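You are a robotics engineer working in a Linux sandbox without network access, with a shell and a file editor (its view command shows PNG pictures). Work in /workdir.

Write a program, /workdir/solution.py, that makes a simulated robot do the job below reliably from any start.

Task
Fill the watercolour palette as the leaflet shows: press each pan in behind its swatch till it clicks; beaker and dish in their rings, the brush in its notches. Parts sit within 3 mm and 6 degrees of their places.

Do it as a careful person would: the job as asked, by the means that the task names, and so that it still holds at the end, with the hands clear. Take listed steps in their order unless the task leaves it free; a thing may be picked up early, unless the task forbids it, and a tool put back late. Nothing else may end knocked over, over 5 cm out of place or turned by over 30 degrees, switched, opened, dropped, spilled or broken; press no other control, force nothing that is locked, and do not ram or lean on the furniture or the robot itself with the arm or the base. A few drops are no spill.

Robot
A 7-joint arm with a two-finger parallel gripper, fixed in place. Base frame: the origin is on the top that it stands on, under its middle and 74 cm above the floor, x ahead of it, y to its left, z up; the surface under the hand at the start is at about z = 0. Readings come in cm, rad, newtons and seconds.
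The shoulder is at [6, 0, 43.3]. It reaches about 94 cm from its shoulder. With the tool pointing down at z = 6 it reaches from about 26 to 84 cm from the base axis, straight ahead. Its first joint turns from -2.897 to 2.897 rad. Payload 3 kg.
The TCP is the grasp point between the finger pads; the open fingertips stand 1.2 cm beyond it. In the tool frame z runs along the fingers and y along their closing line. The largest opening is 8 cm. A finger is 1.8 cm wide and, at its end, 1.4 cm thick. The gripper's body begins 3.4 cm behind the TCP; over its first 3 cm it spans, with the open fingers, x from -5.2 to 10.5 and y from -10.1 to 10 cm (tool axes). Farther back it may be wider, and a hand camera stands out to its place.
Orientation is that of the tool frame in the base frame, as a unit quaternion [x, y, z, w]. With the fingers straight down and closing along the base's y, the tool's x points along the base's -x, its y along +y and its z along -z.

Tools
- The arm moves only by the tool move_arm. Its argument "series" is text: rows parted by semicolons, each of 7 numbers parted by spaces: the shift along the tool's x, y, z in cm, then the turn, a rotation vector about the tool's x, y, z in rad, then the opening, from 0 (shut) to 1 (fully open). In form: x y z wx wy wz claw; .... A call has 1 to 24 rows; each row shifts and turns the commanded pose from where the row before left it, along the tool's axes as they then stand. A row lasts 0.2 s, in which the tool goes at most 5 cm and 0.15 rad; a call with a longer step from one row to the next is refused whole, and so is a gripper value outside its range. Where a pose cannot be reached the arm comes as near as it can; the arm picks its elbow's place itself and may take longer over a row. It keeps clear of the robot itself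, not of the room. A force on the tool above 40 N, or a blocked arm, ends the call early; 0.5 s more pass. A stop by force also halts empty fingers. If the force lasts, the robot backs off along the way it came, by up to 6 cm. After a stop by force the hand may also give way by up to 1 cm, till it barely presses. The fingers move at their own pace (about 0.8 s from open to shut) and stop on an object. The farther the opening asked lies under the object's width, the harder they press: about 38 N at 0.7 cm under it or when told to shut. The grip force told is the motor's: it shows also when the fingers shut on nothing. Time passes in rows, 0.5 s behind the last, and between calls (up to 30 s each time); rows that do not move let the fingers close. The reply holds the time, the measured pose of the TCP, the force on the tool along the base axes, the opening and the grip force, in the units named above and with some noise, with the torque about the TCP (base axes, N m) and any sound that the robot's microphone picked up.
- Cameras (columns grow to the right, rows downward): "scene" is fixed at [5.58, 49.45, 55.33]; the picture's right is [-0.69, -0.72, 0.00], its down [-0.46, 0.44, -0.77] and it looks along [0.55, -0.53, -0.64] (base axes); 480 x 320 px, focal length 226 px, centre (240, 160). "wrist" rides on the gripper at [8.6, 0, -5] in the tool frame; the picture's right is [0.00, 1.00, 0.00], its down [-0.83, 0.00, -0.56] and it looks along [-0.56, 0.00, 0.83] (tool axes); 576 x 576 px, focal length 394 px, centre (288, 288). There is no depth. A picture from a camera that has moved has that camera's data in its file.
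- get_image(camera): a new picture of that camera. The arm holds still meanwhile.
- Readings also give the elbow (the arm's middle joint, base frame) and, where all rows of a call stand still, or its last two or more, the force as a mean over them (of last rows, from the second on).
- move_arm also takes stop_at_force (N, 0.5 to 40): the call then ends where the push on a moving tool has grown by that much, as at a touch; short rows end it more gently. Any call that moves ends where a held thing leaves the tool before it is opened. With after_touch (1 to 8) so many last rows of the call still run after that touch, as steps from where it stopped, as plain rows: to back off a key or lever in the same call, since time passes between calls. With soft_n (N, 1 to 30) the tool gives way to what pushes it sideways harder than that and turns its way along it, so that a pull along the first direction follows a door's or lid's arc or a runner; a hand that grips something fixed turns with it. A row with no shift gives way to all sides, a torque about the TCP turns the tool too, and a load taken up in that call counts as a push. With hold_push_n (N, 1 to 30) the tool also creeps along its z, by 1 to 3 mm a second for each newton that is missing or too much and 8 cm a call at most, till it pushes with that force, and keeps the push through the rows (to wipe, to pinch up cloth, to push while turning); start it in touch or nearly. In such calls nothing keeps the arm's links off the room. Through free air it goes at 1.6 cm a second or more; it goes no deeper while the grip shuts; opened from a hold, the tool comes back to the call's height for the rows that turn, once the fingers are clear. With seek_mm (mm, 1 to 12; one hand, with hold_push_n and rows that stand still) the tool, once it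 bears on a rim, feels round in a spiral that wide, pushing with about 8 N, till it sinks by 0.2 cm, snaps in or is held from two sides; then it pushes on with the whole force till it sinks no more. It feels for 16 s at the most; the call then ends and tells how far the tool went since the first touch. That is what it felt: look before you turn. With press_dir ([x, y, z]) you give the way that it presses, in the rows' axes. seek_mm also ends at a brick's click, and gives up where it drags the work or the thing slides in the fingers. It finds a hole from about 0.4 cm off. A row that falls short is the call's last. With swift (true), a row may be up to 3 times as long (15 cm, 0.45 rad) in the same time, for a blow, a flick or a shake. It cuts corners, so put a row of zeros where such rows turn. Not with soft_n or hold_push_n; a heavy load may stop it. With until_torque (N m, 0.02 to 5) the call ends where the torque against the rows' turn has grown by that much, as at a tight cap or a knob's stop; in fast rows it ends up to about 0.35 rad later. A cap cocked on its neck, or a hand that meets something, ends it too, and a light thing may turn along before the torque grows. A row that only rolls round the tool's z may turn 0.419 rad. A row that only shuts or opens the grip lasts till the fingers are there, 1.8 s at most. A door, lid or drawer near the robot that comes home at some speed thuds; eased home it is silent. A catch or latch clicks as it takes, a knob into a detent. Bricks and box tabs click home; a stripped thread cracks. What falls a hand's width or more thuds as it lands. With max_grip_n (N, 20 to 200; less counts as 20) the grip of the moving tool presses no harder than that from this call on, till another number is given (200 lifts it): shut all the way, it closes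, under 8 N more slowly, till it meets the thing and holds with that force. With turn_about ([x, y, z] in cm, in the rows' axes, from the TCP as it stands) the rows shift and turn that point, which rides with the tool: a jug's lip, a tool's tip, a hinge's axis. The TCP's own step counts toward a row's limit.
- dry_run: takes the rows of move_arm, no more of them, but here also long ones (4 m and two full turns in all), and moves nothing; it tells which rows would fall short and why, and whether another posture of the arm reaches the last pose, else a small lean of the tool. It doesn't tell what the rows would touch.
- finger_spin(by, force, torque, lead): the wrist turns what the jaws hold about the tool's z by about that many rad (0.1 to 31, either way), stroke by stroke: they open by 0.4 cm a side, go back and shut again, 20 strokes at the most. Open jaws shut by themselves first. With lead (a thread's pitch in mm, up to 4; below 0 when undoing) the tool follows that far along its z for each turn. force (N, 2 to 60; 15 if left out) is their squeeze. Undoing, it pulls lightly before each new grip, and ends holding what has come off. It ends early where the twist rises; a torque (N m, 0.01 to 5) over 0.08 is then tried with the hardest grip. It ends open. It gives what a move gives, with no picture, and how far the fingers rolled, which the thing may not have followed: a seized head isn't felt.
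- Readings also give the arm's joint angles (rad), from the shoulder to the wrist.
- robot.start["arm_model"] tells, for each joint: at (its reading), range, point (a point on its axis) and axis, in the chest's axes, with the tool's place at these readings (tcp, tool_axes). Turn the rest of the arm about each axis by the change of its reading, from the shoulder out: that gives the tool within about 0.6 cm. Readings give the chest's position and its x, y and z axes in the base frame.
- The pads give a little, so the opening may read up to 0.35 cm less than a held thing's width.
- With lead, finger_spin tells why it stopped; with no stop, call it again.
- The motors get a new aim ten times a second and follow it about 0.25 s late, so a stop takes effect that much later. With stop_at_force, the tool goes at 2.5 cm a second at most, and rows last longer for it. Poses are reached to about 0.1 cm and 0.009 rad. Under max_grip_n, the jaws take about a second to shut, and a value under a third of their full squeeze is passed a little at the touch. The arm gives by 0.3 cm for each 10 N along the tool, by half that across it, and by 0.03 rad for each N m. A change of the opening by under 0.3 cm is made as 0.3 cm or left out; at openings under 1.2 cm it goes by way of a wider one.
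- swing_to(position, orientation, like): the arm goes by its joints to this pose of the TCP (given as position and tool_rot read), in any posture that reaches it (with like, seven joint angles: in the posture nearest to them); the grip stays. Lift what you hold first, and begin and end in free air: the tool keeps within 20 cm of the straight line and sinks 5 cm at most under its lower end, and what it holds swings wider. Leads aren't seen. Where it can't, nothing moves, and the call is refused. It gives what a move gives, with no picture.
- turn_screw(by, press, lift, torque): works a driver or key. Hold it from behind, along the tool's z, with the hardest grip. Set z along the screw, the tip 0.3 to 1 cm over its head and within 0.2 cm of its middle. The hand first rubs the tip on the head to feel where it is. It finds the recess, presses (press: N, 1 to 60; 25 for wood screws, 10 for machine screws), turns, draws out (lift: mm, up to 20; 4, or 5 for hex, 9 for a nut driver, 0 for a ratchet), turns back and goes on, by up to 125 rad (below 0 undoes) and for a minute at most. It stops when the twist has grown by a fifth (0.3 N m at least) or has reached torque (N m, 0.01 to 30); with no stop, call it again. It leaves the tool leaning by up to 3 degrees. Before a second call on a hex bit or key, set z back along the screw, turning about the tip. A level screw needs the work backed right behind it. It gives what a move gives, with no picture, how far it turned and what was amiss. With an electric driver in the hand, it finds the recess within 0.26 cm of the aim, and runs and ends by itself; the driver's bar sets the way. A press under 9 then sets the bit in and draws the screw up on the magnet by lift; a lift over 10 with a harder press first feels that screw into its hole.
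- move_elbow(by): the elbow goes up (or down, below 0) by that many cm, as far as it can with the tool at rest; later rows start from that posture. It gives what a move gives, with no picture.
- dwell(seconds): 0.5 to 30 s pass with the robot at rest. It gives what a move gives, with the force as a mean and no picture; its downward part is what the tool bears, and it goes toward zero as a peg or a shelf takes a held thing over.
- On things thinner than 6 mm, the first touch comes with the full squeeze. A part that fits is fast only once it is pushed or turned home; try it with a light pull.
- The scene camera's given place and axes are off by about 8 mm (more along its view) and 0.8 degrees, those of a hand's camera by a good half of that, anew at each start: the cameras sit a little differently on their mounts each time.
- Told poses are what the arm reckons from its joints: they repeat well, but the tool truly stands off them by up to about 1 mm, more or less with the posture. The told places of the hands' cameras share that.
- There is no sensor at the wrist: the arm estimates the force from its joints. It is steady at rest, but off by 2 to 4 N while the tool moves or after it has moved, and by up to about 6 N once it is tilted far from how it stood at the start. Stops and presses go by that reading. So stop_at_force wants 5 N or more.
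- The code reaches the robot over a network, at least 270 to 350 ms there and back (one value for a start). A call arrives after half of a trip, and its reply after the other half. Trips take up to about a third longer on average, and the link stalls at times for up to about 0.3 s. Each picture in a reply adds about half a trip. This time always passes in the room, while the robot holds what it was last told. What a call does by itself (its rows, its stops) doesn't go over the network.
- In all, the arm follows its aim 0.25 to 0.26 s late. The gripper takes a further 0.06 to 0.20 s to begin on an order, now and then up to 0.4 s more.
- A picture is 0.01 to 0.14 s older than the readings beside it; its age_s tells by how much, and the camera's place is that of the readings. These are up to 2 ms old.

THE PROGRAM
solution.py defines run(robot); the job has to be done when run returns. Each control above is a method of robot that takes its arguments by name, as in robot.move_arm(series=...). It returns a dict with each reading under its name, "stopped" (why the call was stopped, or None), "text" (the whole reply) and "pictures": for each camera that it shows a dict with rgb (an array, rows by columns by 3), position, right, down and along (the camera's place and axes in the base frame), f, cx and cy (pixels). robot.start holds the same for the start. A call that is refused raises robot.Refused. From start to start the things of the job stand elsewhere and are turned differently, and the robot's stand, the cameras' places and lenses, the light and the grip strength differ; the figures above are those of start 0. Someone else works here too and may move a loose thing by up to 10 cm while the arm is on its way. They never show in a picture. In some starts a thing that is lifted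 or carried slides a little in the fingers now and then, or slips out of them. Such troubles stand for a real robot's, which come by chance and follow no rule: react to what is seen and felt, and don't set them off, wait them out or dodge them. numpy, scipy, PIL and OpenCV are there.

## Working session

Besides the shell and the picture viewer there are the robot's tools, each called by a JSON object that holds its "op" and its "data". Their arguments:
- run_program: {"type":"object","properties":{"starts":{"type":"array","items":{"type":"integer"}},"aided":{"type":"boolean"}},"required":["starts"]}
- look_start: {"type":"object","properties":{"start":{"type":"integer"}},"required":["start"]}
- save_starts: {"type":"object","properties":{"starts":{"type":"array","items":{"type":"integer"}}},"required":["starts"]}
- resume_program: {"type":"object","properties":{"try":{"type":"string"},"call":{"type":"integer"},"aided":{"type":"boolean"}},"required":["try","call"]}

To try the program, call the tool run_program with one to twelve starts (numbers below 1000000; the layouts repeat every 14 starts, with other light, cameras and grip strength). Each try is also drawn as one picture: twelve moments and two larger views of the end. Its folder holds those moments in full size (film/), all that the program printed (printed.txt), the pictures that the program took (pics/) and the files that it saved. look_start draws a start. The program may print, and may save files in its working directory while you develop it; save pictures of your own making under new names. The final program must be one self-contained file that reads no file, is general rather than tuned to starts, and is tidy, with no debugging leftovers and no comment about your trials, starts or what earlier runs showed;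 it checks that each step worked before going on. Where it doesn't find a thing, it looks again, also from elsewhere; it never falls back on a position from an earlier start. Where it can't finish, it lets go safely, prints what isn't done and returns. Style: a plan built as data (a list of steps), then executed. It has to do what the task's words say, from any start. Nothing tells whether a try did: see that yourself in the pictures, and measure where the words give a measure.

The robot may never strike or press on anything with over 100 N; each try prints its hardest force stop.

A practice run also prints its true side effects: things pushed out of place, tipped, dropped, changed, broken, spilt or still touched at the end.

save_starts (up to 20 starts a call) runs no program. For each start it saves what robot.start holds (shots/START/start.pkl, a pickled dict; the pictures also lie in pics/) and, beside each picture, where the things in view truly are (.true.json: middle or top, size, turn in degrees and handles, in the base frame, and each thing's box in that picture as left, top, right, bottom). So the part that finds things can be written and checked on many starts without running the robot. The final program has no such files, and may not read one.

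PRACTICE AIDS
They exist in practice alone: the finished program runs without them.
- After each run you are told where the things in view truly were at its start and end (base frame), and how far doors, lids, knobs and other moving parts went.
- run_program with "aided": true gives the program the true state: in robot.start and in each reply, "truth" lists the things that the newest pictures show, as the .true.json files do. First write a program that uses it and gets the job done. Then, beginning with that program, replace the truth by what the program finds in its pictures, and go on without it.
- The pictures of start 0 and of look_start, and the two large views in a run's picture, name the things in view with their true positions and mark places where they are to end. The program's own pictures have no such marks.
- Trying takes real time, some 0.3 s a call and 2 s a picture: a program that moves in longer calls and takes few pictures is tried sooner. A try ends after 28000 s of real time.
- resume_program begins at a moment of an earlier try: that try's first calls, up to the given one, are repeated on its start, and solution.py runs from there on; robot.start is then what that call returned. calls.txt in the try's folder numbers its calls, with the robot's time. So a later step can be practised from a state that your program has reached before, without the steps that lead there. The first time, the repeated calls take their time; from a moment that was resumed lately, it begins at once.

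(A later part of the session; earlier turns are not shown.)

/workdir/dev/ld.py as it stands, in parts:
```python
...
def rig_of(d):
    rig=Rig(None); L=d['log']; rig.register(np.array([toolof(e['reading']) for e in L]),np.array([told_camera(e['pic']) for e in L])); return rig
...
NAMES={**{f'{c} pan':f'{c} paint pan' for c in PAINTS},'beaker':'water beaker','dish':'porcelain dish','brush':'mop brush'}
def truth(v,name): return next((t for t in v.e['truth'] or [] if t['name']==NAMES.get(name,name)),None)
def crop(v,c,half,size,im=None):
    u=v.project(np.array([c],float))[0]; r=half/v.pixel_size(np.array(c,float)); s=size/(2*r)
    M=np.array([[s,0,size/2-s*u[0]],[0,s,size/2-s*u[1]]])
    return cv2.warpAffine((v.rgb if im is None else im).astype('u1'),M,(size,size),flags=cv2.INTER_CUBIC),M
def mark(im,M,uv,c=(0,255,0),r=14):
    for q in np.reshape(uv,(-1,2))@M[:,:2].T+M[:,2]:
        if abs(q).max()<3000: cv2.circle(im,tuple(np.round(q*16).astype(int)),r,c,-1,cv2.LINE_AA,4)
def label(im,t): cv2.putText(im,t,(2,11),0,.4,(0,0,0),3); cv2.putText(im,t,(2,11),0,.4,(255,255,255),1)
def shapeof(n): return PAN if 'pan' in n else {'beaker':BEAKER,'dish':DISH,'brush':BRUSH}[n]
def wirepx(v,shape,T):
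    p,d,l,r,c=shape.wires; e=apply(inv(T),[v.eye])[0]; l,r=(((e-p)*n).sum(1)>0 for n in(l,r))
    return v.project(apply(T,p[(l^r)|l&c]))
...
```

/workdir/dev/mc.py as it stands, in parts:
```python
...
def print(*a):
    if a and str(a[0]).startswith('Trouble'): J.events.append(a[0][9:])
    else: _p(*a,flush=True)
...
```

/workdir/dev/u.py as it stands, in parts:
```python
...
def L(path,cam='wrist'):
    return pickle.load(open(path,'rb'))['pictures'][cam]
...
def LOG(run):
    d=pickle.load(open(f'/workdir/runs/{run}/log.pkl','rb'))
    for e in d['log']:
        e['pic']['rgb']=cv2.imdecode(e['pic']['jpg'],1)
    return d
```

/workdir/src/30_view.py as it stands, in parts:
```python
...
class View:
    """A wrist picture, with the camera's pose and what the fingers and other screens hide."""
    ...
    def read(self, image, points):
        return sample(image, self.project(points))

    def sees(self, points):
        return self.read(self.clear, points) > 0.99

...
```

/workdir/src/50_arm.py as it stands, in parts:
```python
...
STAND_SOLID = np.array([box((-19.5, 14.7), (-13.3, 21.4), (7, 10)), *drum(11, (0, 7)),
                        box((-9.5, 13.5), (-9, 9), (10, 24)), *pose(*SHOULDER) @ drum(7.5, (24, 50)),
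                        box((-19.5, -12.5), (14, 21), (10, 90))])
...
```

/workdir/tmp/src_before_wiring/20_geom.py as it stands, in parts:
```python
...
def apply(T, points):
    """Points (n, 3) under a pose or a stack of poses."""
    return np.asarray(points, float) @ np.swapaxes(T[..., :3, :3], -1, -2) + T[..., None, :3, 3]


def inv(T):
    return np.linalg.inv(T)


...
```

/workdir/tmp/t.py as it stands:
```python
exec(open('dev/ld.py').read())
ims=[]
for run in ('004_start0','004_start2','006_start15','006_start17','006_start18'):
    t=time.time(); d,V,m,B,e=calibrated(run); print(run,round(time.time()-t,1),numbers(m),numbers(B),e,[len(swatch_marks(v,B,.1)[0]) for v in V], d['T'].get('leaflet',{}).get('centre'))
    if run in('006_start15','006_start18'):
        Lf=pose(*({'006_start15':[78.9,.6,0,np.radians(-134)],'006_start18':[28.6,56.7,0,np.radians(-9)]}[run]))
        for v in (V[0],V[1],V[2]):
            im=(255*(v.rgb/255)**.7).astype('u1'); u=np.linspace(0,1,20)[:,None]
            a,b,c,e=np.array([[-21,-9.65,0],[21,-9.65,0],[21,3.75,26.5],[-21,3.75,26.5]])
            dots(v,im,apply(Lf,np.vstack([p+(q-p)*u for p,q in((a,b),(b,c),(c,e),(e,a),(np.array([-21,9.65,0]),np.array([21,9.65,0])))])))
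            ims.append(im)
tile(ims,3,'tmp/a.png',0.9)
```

{"op": "run_program", "data": {"starts": [28,38], "aided": true}}

```text
start 28: the program ran to its end; ended at 4415 s after 1748 calls; force stops 16, the hardest at 55 N; side effects: none; picture: runs/020_start28/film.png
truly, at the start (base frame, cm): water beaker middle [46.3, -27.5, 2.6], turned -5.0 degrees; porcelain dish middle [46.8, -13.0, 1.0], turned -144.0 degrees; mop brush middle [76.5, 25.6, 1.9], turned -140.0 degrees; yellow paint pan middle [42.8, -6.2, 0.7], turned -108.0 degrees; orange paint pan middle [54.6, 34.1, 0.7], turned -111.0 degrees; red paint pan middle [28.9, -11.6, 0.7], turned -131.0 degrees; pink paint pan middle [66.6, 26.3, 0.7], turned -76.0 degrees; purple paint pan middle [27.3, 6.2, 0.7], turned -135.0 degrees; blue paint pan middle [48.0, 26.4, 0.7], turned -146.0 degrees; teal paint pan middle [72.3, 34.2, 0.7], turned 139.0 degrees; green paint pan middle [34.9, -5.9, 0.7], turned -154.0 degrees; brown paint pan middle [61.4, 38.1, 0.7], turned -165.0 degrees; black paint pan middle [36.9, -12.4, 0.7], turned 50.0 degrees; grey paint pan middle [28.7, 17.3, 0.7], turned -131.0 degrees; white paint pan middle [61.8, 29.7, 0.7], turned -129.0 degrees; palette board middle [53.0, 10.6, 1.8], turned -135.0 degrees
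truly, at the end (base frame, cm): water beaker middle [52.6, -7.8, 2.2], turned 155.0 degrees; porcelain dish middle [44.7, 6.0, 2.8], turned 56.0 degrees; mop brush middle [62.6, 22.7, 3.0], turned -137.0 degrees; yellow paint pan middle [65.0, 14.8, 2.5], turned -137.0 degrees; orange paint pan middle [62.8, 12.9, 2.5], turned 43.0 degrees; red paint pan middle [60.7, 10.9, 2.5], turned -137.0 degrees; pink paint pan middle [44.6, 18.9, 0.7], turned 124.0 degrees; purple paint pan middle [56.5, 7.0, 2.5], turned -137.0 degrees; blue paint pan middle [35.0, 17.9, 1.1], turned 163.0 degrees; teal paint pan middle [60.2, 20.0, 2.5], turned 43.0 degrees; green paint pan middle [45.2, 26.7, 3.0], turned -11.0 degrees; brown paint pan middle [56.0, 16.0, 2.5], turned -138.0 degrees; black paint pan middle [45.0, 26.6, 0.7], turned 34.0 degrees; grey paint pan middle [51.6, 11.3, 2.9], turned -23.0 degrees; white paint pan middle [43.3, 20.6, 0.7], turned 127.0 degrees; palette board middle [53.0, 11.3, 1.8], turned -137.0 degrees
the commanded pose is now the measured one).
Trouble: the fingers met something at the grey pan.
Trouble: the arm was stopped (stopped in row 3: the force on the tool passed its limit at 40 N (the readings are from after the stop); the commanded pose is now the measured one).
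Trouble: the fingers met something at the grey pan.
Trouble: the fingers met something at the grey pan.
Trouble: the fingers met something at the grey pan.
Trouble: the fingers met something at the grey pan.
grey pan FAILED
Trouble: the arm was stopped (stopped in row 3: the force on the tool passed its limit at 53 N (the readings are from after the stop); the commanded pose is now the measured one).
Trouble: the arm was stopped (stopped in row 3: the force on the tool passed its limit at 45 N (the readings are from after the stop); the commanded pose is now the measured one).
Trouble: the arm was stopped (stopped in row 3: the force on the tool passed its limit at 43 N (the readings are from after the stop); the commanded pose is now the measured one).
Trouble: the arm was stopped (stopped in row 3: the force on the tool passed its limit at 40 N (the readings are from after the stop); the commanded pose is now the measured one).
Trouble: the arm was stopped (stopped in row 3: the force on the tool passed its limit at 40 N (the readings are from after the stop); the commanded pose is now the measured one).
Trouble: the arm was stopped (stopped in row 3: the force on the tool passed its limit at 40 N (the readings are from after the stop); the commanded pose is now the measured one).
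Trouble: the arm was stopped (stopped in row 3: the force on the tool passed its limit at 43 N (the readings are from after the stop); the commanded pose is now the measured one).
Trouble: the arm was stopped (stopped in row 3: the force on the tool passed its limit at 45 N (the readings are from after the stop); the commanded pose is now the measured one).
Trouble: the arm was stopped (stopped in row 3: the force on the tool passed its limit at 40 N (the readings are from after the stop); the commanded pose is now the measured one).
Trouble: the arm was stopped (stopped in row 3: the force on the tool passed its limit at 40 N (the readings are from after the stop); the commanded pose is now the measured one).
white pan FAILED
Trouble: the beaker is nowhere to be seen.
beaker FAILED
Trouble: the dish does not go into its place.
Trouble: the brush is nowhere to be seen.
brush FAILED
real 4968 s, cpu 1417 s

start 38: the program ran to its end; ended at 2856 s after 1199 calls; force stops 0; side effects: none; picture: runs/020_start38/film.png
truly, at the start (base frame, cm): water beaker middle [28.4, -18.8, 2.6], turned 177.0 degrees; porcelain dish middle [45.7, -15.4, 1.0], turned 14.0 degrees; mop brush middle [75.0, 25.2, 1.9], turned -136.0 degrees; yellow paint pan middle [40.1, -8.4, 0.7], turned -152.0 degrees; orange paint pan middle [75.1, 34.9, 0.7], turned -115.0 degrees; red paint pan middle [28.4, 6.4, 0.7], turned -129.0 degrees; pink paint pan middle [65.1, 25.5, 0.7], turned -12.0 degrees; purple paint pan middle [27.7, 13.0, 0.7], turned -126.0 degrees; teal paint pan middle [59.4, 30.8, 0.7], turned -138.0 degrees; green paint pan middle [35.4, -3.8, 0.7], turned -139.0 degrees; black paint pan middle [24.8, -9.5, 0.7], turned -160.0 degrees;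 grey paint pan middle [32.2, 2.0, 0.7], turned -147.0 degrees; palette board middle [53.0, 10.6, 1.8], turned -135.0 degrees; leaflet middle [76.0, -4.6, 13.3], turned -144.0 degrees; spare brush rest middle [75.4, 25.6, 1.2], turned -136.0 degrees
truly, at the end (base frame, cm): water beaker middle [50.3, -0.4, 4.4], turned 175.0 degrees; porcelain dish middle [44.9, 4.9, 2.8], turned -44.0 degrees; mop brush middle [47.9, 16.5, 3.2], turned -135.0 degrees; yellow paint pan middle [64.9, 14.7, 2.5], turned -135.0 degrees; orange paint pan middle [62.9, 12.6, 2.5], turned 45.0 degrees; red paint pan middle [60.8, 10.6, 2.5], turned -135.0 degrees; pink paint pan middle [58.8, 8.5, 2.5], turned -135.0 degrees; purple paint pan middle [56.7, 6.5, 2.5], turned -135.0 degrees; blue paint pan middle [54.7, 4.4, 2.5], turned 45.0 degrees; teal paint pan middle [59.9, 19.6, 2.5], turned -135.0 degrees; green paint pan middle [57.9, 17.6, 2.5], turned 45.0 degrees; brown paint pan middle [55.9, 15.5, 2.5], turned -135.0 degrees; black paint pan middle [53.8, 13.5, 2.5], turned -136.0 degrees; grey paint pan middle [51.8, 11.4, 2.5], turned -135.0 degrees; white paint pan middle [54.4, 18.9, 2.5], turned 137.0 degrees; palette board middle [53.1, 10.6, 1.8], turned -135.0 degrees
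Trouble: the black pan does not go into its place.
grey pan the arm refused a move (it found no way there; nothing moved)
Trouble: the white pan is nowhere to be seen.
white pan FAILED
Trouble: the beaker is not in the fingers.
Trouble: the arm refused a move (it found no way there; nothing moved).
real 3008 s, cpu 775 s
```

```bash
cd /workdir; for s in 38 28; do grep -n "^==\|^##" runs/020_start$s/trace.txt | grep -v in_place | sed 's/Trouble: //; s/the arm was stopped.*/STOP/; s/ paint//; s/## //' | awk -F: '{k=$2 $3 $4; if (k==p) n++; else {if (n) printf "x%d", n+1; printf "; %s", $0; n=0}; p=k}' | cut -c1-3500; echo; echo; done
```

```text
; 31:== yellow pan; 55:result yellow pan True; 56:== drop orange pan; 73:dropped orange pan [-21.2   1.9  -0.2] tilt 90; 75:== orange panx3; 168:result orange pan True; 170:== red panx2; 213:result red pan True; 214:== drop pink pan; 231:dropped pink pan [0.1 8.4 1.3] tilt 95; 233:== pink panx3; 375:result pink pan True; 377:== purple pan; 399:result purple pan True; 400:== drop blue pan; 417:dropped blue pan [  1.3 -12.5  -1.1] tilt 0; 419:== blue panx2; 471:result blue pan True; 473:== teal pan; 495:result teal pan True; 496:== drop green pan; 512:dropped green pan [16.4 -0.8 -0.7] tilt 90; 514:== green panx3; 615:result green pan True; 617:== brown pan; 639:result brown pan True; 640:== drop black pan; 656:dropped black pan [21.9 -5.3 -1.1] tilt 0; 658:== black panx2; 708:the black pan does not go into its place.; 718:== black pan; 738:result black pan True; 739:== drop grey pan; 752:grey pan the arm refused a move (it found no way there; nothing moved); 762:== grey pan; 784:result grey pan True; 785:== drop white pan; 801:dropped white pan [-6.8 -5.   0.7] tilt 0; 803:== white pan; 1035:the white pan is nowhere to be seen.;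 1036:result white pan False; 1037:white pan FAILED; 1038:== drop beaker; 1059:dropped beaker [21.7  3.   0.4] tilt 90; 1061:== beaker; 1082:the beaker is not in the fingers.; 1085:== beaker; 1110:the arm refused a move (it found no way there; nothing moved).; 1120:== beaker; 1155:result beaker True; 1156:== drop dish; 1189:dropped dish [17.9  4.  -0.8] tilt 0; 1191:== dish; 1228:result dish True; 1229:== drop brush; 1245:dropped brush [-17.7   0.1   0.8] tilt 127; 1247:== brushx2; 1309:result brush True


; 33:== yellow pan; 71:result yellow pan True; 72:== drop orange pan; 89:dropped orange pan [-9.3 -4.4  1. ] tilt 11; 91:== orange pan; 135:result orange pan True; 137:== red pan; 160:result red pan True; 161:== drop pink pan; 177:dropped pink pan [-3.   1.9  1.6] tilt 90; 179:== pink pan; 312:the pink pan is nowhere to be seen.; 313:result pink pan False; 314:pink pan FAILED; 316:== purple pan; 340:result purple pan True; 341:== drop blue pan; 358:dropped blue pan [ 3.2 -3.8  1.1] tilt 13; 360:== blue panx8; 744:the blue pan is nowhere to be seen.; 745:result blue pan False; 746:blue pan FAILED; 748:== teal pan; 770:result teal pan True; 771:== drop green pan; 789:dropped green pan [17.  -2.1 -0.7] tilt 90; 791:== green pan; 817:STOP; 827:== green pan; 938:the green pan is nowhere to be seen.; 939:result green pan False; 940:green pan FAILED; 942:== brown pan; 964:result brown pan True; 965:== drop black pan; 982:dropped black pan [ 4.9 -6.3  0.7] tilt 180; 984:== black pan; 1023:STOP; 1035:== black pan; 1054:the fingers met something at the black pan.; 1057:== black pan; 1076:the fingers met something at the black pan.; 1079:== black pan; 1098:the fingers met something at the black pan.; 1101:== black pan; 1120:the fingers met something at the black pan.; 1123:== black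 panx2; 1223:no grasp of the black pan came about.; 1224:result black pan False; 1225:black pan FAILED; 1226:== drop grey pan; 1243:dropped grey pan [ 0.6 -1.5  1.1] tilt 3; 1245:== grey pan; 1268:STOP; 1271:== grey pan; 1276:STOP; 1279:== grey pan; 1288:the fingers met something at the grey pan.; 1291:== grey pan; 1306:STOP; 1309:== grey pan; 1318:the fingers met something at the grey pan.; 1321:== grey pan; 1340:the fingers met something at the grey pan.; 1343:== grey panx3; 1430:the fingers met something at the grey pan.; 1433:== grey pan; 1492:the fingers met something at the grey pan.; 1493:result grey pan False; 1494:grey pan FAILED; 1495:== drop white pan; 1533:dropped white pan [-17.5  -4.7  -1.1] tilt 0; 1535:== white pan; 1559:STOPx10; 1605:result white pan False; 1606:white pan FAILED; 1607:== drop beaker; 1626:dropped beaker [13.4 12.7  0.4] tilt 90; 1628:== beaker; 1677:the beaker is nowhere to be seen.; 1678:result beaker False; 1679:beaker FAILED; 1680:== drop dish; 1744:dropped dish [15.2  4.3  0.6] tilt 38; 1746:== dish; 1792:the dish does not go into its place.; 1802:== dish; 1827:result dish True; 1828:== drop brush; 1844:dropped brush [-14.7  -1.7   1.2] tilt 34; 1846:== brush; 1904:the brush is nowhere to be seen.; 1905:result brush False; 1906:brush FAILED
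```

```bash
cd /workdir && cat > dev/t46.py <<'EOF'
exec(open('/workdir/dev/ld.py').read())
def load(run):
    d=LOG(run); rig=rig_of(d); rig.mount=d['log'][-1]['mount']; return d,rig
def view(d,rig,i):
    e=d['log'][i]; v=View(e['pic'],rig,e['reading']['grip_width'],STAND_SOLID[:0 if e.get('grasp') else 1]); v.e=e; v.i=i; v.name=e['name']; return v
if __name__=='__main__':
  rows=[]
  for run,name in (('020_start38','white pan'),('020_start28','pink pan'),('020_start28','blue pan'),('020_start28','green pan'),('020_start28','black pan'),('020_start28','beaker'),('020_start28','brush')):
    d,rig=load(run); L=d['log']; I=[i for i,e in enumerate(L) if e['current']==name]; i0=next(i for i in I if L[i]['who'][-1]=='_run' and L[i]['name']=='_run'); I=[i for i in I if i>i0]
    print(run,name,' '.join(f"{i}{L[i]['name'][:2]}" for i in I[:26])); r=truth(view(d,rig,i0),name); ims=[]
    for i in I:
        v=view(d,rig,i); r=truth(v,name) or r; c=np.array(r['centre'])
        if len(ims)<7 and v.sees(c[None])[0]:
            im,M=crop(v,c,3.5 if 'pan' in name else 10,150); T=L[i]['poses'][name]
            if T is not None: mark(im,M,wirepx(v,shapeof(name),T))
            label(im,f"{i} {v.name[:6]} {r['tilt']}"); ims.append(im)
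    rows.append(np.hstack(ims+[ims[0]*0]*(7-len(ims))))
  cv2.imwrite('tmp/a.png',np.vstack(rows)[...,::-1])
EOF
python dev/t46.py
```

```text
020_start38 white pan 189se 190se 191st 192st 193st 194st 195st 196st 197st 198se 199se 200se 201se 202se 203st 204st 205st 206st 207st 208st 209st 210st 211st 212se 213se 214se
020_start28 pink pan 49se 50se 51st 52st 53st 54st 55st 56st 57ap 58se 59se 60se 61st 62st 63st 64st 65st 66st 67st 68st 69st 70se 71se 72se 73se 74se
020_start28 blue pan 118se 119se 120se 121st 122st 123st 124st 125st 126st 127st 128st 129st 130se 131se 132se 133se 134se 135se 136st 137st 138st 139ap 140ap 141ca 142se 143se
020_start28 green pan 263se 264se 265se 266st 267st 268st 269ap 270ap 271ca 272ca 273se 274se 275st 276st 277st 278st 279st 280st 281st 282st 283st 284se 285se 286se 287se 288se
020_start28 black pan 333se 334se 335se 336st 337st 338st 339st 340st 341st 342st 343st 344st 345ap 346ap 347ca 348ca 349ca 350se 351se 352st 353st 354st 355ap 356ap 357se 358se
020_start28 beaker 528se 529se 530st 531st 532st 533se 534se 535se 536se 537se 538se 539se 540se 541se 542se 543se 544se 545se 546se 547se 548se
020_start28 brush 602se 603se 604se 605st 606st 607st 608se 609se 610se 611se 612se 613se 614se 615se 616se 617se 618st 619st 620st 621se 622se 623se 624se 625se 626se 627se
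```

View /workdir/tmp/a.png

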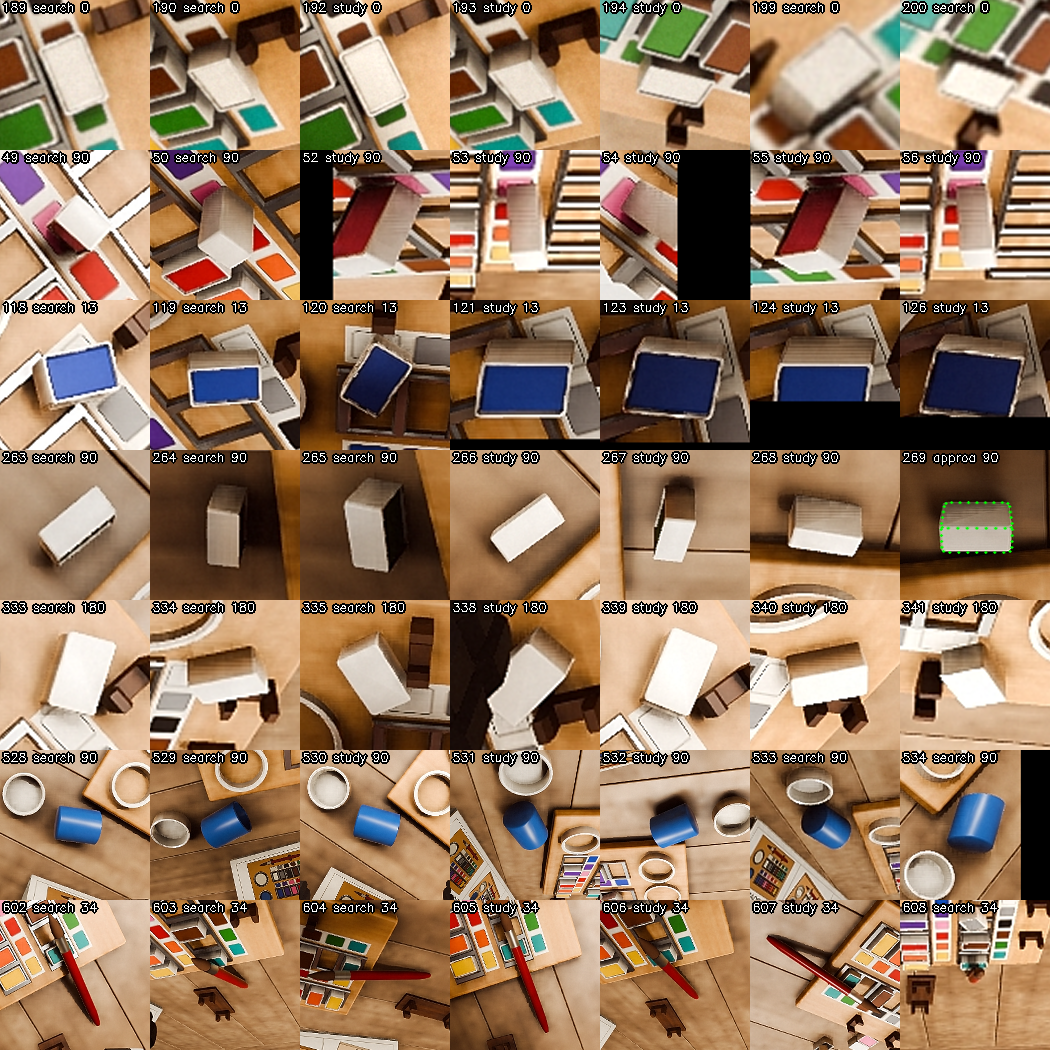

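```bash
cd /workdir && cat > dev/cases.py <<'EOF'
# builds tmp/cases.pkl : every episode in which a thing was searched for, with truth
exec(open('/workdir/dev/ld.py').read())
out=[]
for run in sys.argv[1:]:
    d=LOG(run); L=d['log']; rig=rig_of(d); rig.mount=L[-1]['mount']; i=0
    while i<len(L):
        if L[i]['name']!='search': i+=1; continue
        j=i
        while j<len(L) and L[j]['name'] in('search','study') and L[j]['current']==L[i]['current'] and j-i<16: j+=1
        name=L[i]['current']; T=[t for e in L[i:j] for t in e['truth'] or [] if t['name']==NAMES[name]]
        if T and L[i]['poses'][name] is None and not any(c['run']==run and c['name']==name and np.allclose(c['truth']['centre'],T[0]['centre'],atol=.3) for c in out):
            allT={}
            for e in L[:j]: allT.update({t['name']:t for t in e['truth'] or []})
            e=L[i]; first=next(x for x in L if x['current'])
            out.append(dict(run=run,i=i,name=name,truth=T[0],all=allT,rig=rig,board=e['board'],leaflet=e['leaflet'],poses=e['poses'],done=e['done'],rest=first['poses']['brush'],
                pics=[(x['name'],{**x['pic'],'rgb':cv2.imencode('.png',x['pic']['rgb'])[1]},x['reading']['grip_width']) for x in L[i:j]]))
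        while j<len(L) and L[j]['name'] in('search','study') and L[j]['current']==name: j+=1
        i=j
pickle.dump(out,open('tmp/cases.pkl','wb'))
for n,c in enumerate(out): print(n,c['run'][2:],c['name'].split()[0],apply(inv(c['board']),[c['truth']['centre']])[0].round(1),c['truth']['tilt'],''.join(p[0][1] for p in c['pics']))
EOF
python dev/cases.py 014_start10 019_start29 019_start32 020_start28 020_start38 019_start30 019_start25 016_start12 | paste - - | cut -c1-200
```

```text
0 4_start10 beaker [  9.6 -18.2   0.4] 91 ettt	1 4_start10 dish [-9.   2.8  2. ] 26 ettt
2 4_start10 purple [ -0.2 -22.5  -0.7] 90 ettt	3 4_start10 blue [-9.2  2.2  1.9] 23 ettt
4 4_start10 teal [29.7 11.1 -1.1] 0 ettt	5 4_start10 green [-1.8 -7.8  0.7] 180 etttttt
6 4_start10 brown [-16.5 -21.5  -1.1] 180 eettt	7 4_start10 black [6.  0.8 0.9] 16 ettttttttt
8 4_start10 grey [25.2  2.4 -0.2] 90 ettt	9 4_start10 white [1.5 1.8 1.1] 90 ettttttttt
10 4_start10 brush [-23.4 -13.5  -1.2] 4 eettt	11 9_start29 red [ 6.  -8.3  0.7] 0 eetttttt
12 9_start29 pink [-5.3 -0.4  1. ] 13 eettt	13 9_start32 pink [21.5 -3.4 -1.1] 0 eettt
14 0_start28 yellow [19.9 -3.9 -1.1] 0 eeettt	15 0_start28 orange [-9.3 -4.4  1. ] 11 eettttttttt
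16 0_start28 pink [-3.   1.9  1.6] 90 eetttttt	17 0_start28 blue [ 3.2 -3.8  1.1] 13 eeettttttttteeee
18 0_start28 blue [ -5.5 -16.9   0.3] 0 eettttttttteeeee	19 0_start28 green [17.  -2.1 -0.7] 90 eeettt
20 0_start28 green [ -5.9 -16.9   2.1] 90 eettttttttteeeee	21 0_start28 black [ 4.9 -6.3  0.7] 180 eeettttttttt
22 0_start28 black [ -5.4 -16.7  -0.7] 90 eettt	23 0_start28 black [ -6.6 -15.   -0.7] 90 eettt
24 0_start28 black [ -6.9 -14.7  -0.7] 90 eettt	25 0_start28 black [ -7.2 -14.4  -0.7] 90 eettt
26 0_start28 black [ -7.5 -14.   -0.7] 90 eettt	27 0_start28 grey [ 0.6 -1.5  1.1] 3 eeetttttt
28 0_start28 white [-17.5  -4.7  -1.1] 0 eettt	29 0_start28 beaker [13.4 12.7  0.4] 90 eettteeeeeeeeeee
30 0_start28 dish [15.2  4.3  0.6] 38 eeettttttttt	31 0_start28 brush [-14.7  -1.7   1.2] 34 eeettteeeeeeeeee
32 0_start38 orange [-21.2   1.9  -0.2] 90 eettt	33 0_start38 orange [ -3.  -22.9  -0.2] 90 eettt
34 0_start38 orange [ -3.  -22.9  -1.1] 0 eettt	35 0_start38 pink [0.1 8.4 1.3] 95 eettttttttteeeee
36 0_start38 pink [ -2.8 -22.9  -0.7] 90 eettt	37 0_start38 pink [ -2.9 -23.   -1.1] 0 eettttttttt
38 0_start38 blue [  1.3 -12.5  -1.1] 0 eettt	39 0_start38 green [16.4 -0.8 -0.7] 90 eeettt
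40 0_start38 green [ -5.9 -22.8  -0.7] 90 eettt	41 0_start38 green [ -6.1 -22.8  -1.1] 0 eetttttt
42 0_start38 black [21.9 -5.3 -1.1] 0 eettt	43 0_start38 white [-6.8 -5.   0.7] 0 eettttttteeeeett
44 0_start38 beaker [21.7  3.   0.4] 90 eettt	45 0_start38 beaker [20.4  2.3  0.4] 90 eeettt
46 0_start38 beaker [ -6.  -22.7   0.8] 0 eettt	47 0_start38 dish [20.8  8.1 -0.8] 0 eettt
48 0_start38 dish [17.9  4.  -0.8] 0 eettt	49 0_start38 brush [-17.7   0.1   0.8] 127 eettt
50 9_start30 beaker [39.1  6.1  0.8] 0 eeettt	51 9_start25 yellow [20.3 -5.8 -1.1] 0 eeettt
52 6_start12 orange [-33.    0.8  -1.1] 0 eettt	
```

```bash
cd /workdir && wc -l src/*.py dev/*.py | tail -80 && cat dev/build.sh
```

```text
    32 src/10_head.py
   112 src/20_geom.py
   123 src/25_kit.py
   260 src/30_view.py
   216 src/40_fit.py
   151 src/50_arm.py
   345 src/60_plan.py
   428 src/80_job.py
    42 dev/base0.py
    59 dev/base1.py
    73 dev/cal0.py
    20 dev/cases.py
    70 dev/e1.py
    54 dev/e2.py
    65 dev/e3.py
   142 dev/e4.py
    61 dev/e5.py
    31 dev/exp1.py
    41 dev/kin1.py
    43 dev/ld.py
    44 dev/mc.py
    12 dev/moves.py
    29 dev/plantest.py
     5 dev/sub.py
    11 dev/t1.py
    17 dev/t10.py
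     6 dev/t11.py
     9 dev/t12.py
    24 dev/t13.py
    17 dev/t14.py
    12 dev/t15.py
    18 dev/t16.py
     9 dev/t17.py
    18 dev/t18.py
    11 dev/t19.py
    29 dev/t2.py
    15 dev/t20.py
     8 dev/t21.py
    21 dev/t22.py
     8 dev/t23.py
     6 dev/t24.py
     8 dev/t25.py
    25 dev/t26.py
    18 dev/t27.py
    20 dev/t28.py
    25 dev/t29.py
    33 dev/t3.py
     3 dev/t30.py
    15 dev/t31.py
    11 dev/t32.py
    22 dev/t33.py
    15 dev/t34.py
     9 dev/t35.py
    15 dev/t36.py
    12 dev/t37.py
     8 dev/t38.py
    20 dev/t39.py
    11 dev/t4.py
     7 dev/t40.py
    25 dev/t41.py
     9 dev/t42.py
    17 dev/t43.py
    18 dev/t44.py
    13 dev/t45.py
    18 dev/t46.py
    24 dev/t5.py
    12 dev/t6.py
    13 dev/t7.py
    19 dev/t8.py
     7 dev/t9.py
    25 dev/tail_drop.py
    52 dev/tail_log.py
    15 dev/tail_probe.py
    15 dev/tail_resume.py
    40 dev/tail_truth.py
    27 dev/u.py
  3323 total
#!/bin/bash
# build.sh [tails...]
cd /workdir; cat src/[0-9]*.py > solution.py
for t in "$@"; do cat dev/tail_$t.py >> solution.py; done
python -c "import ast;ast.parse(open('solution.py').read())" && wc -l solution.py
```

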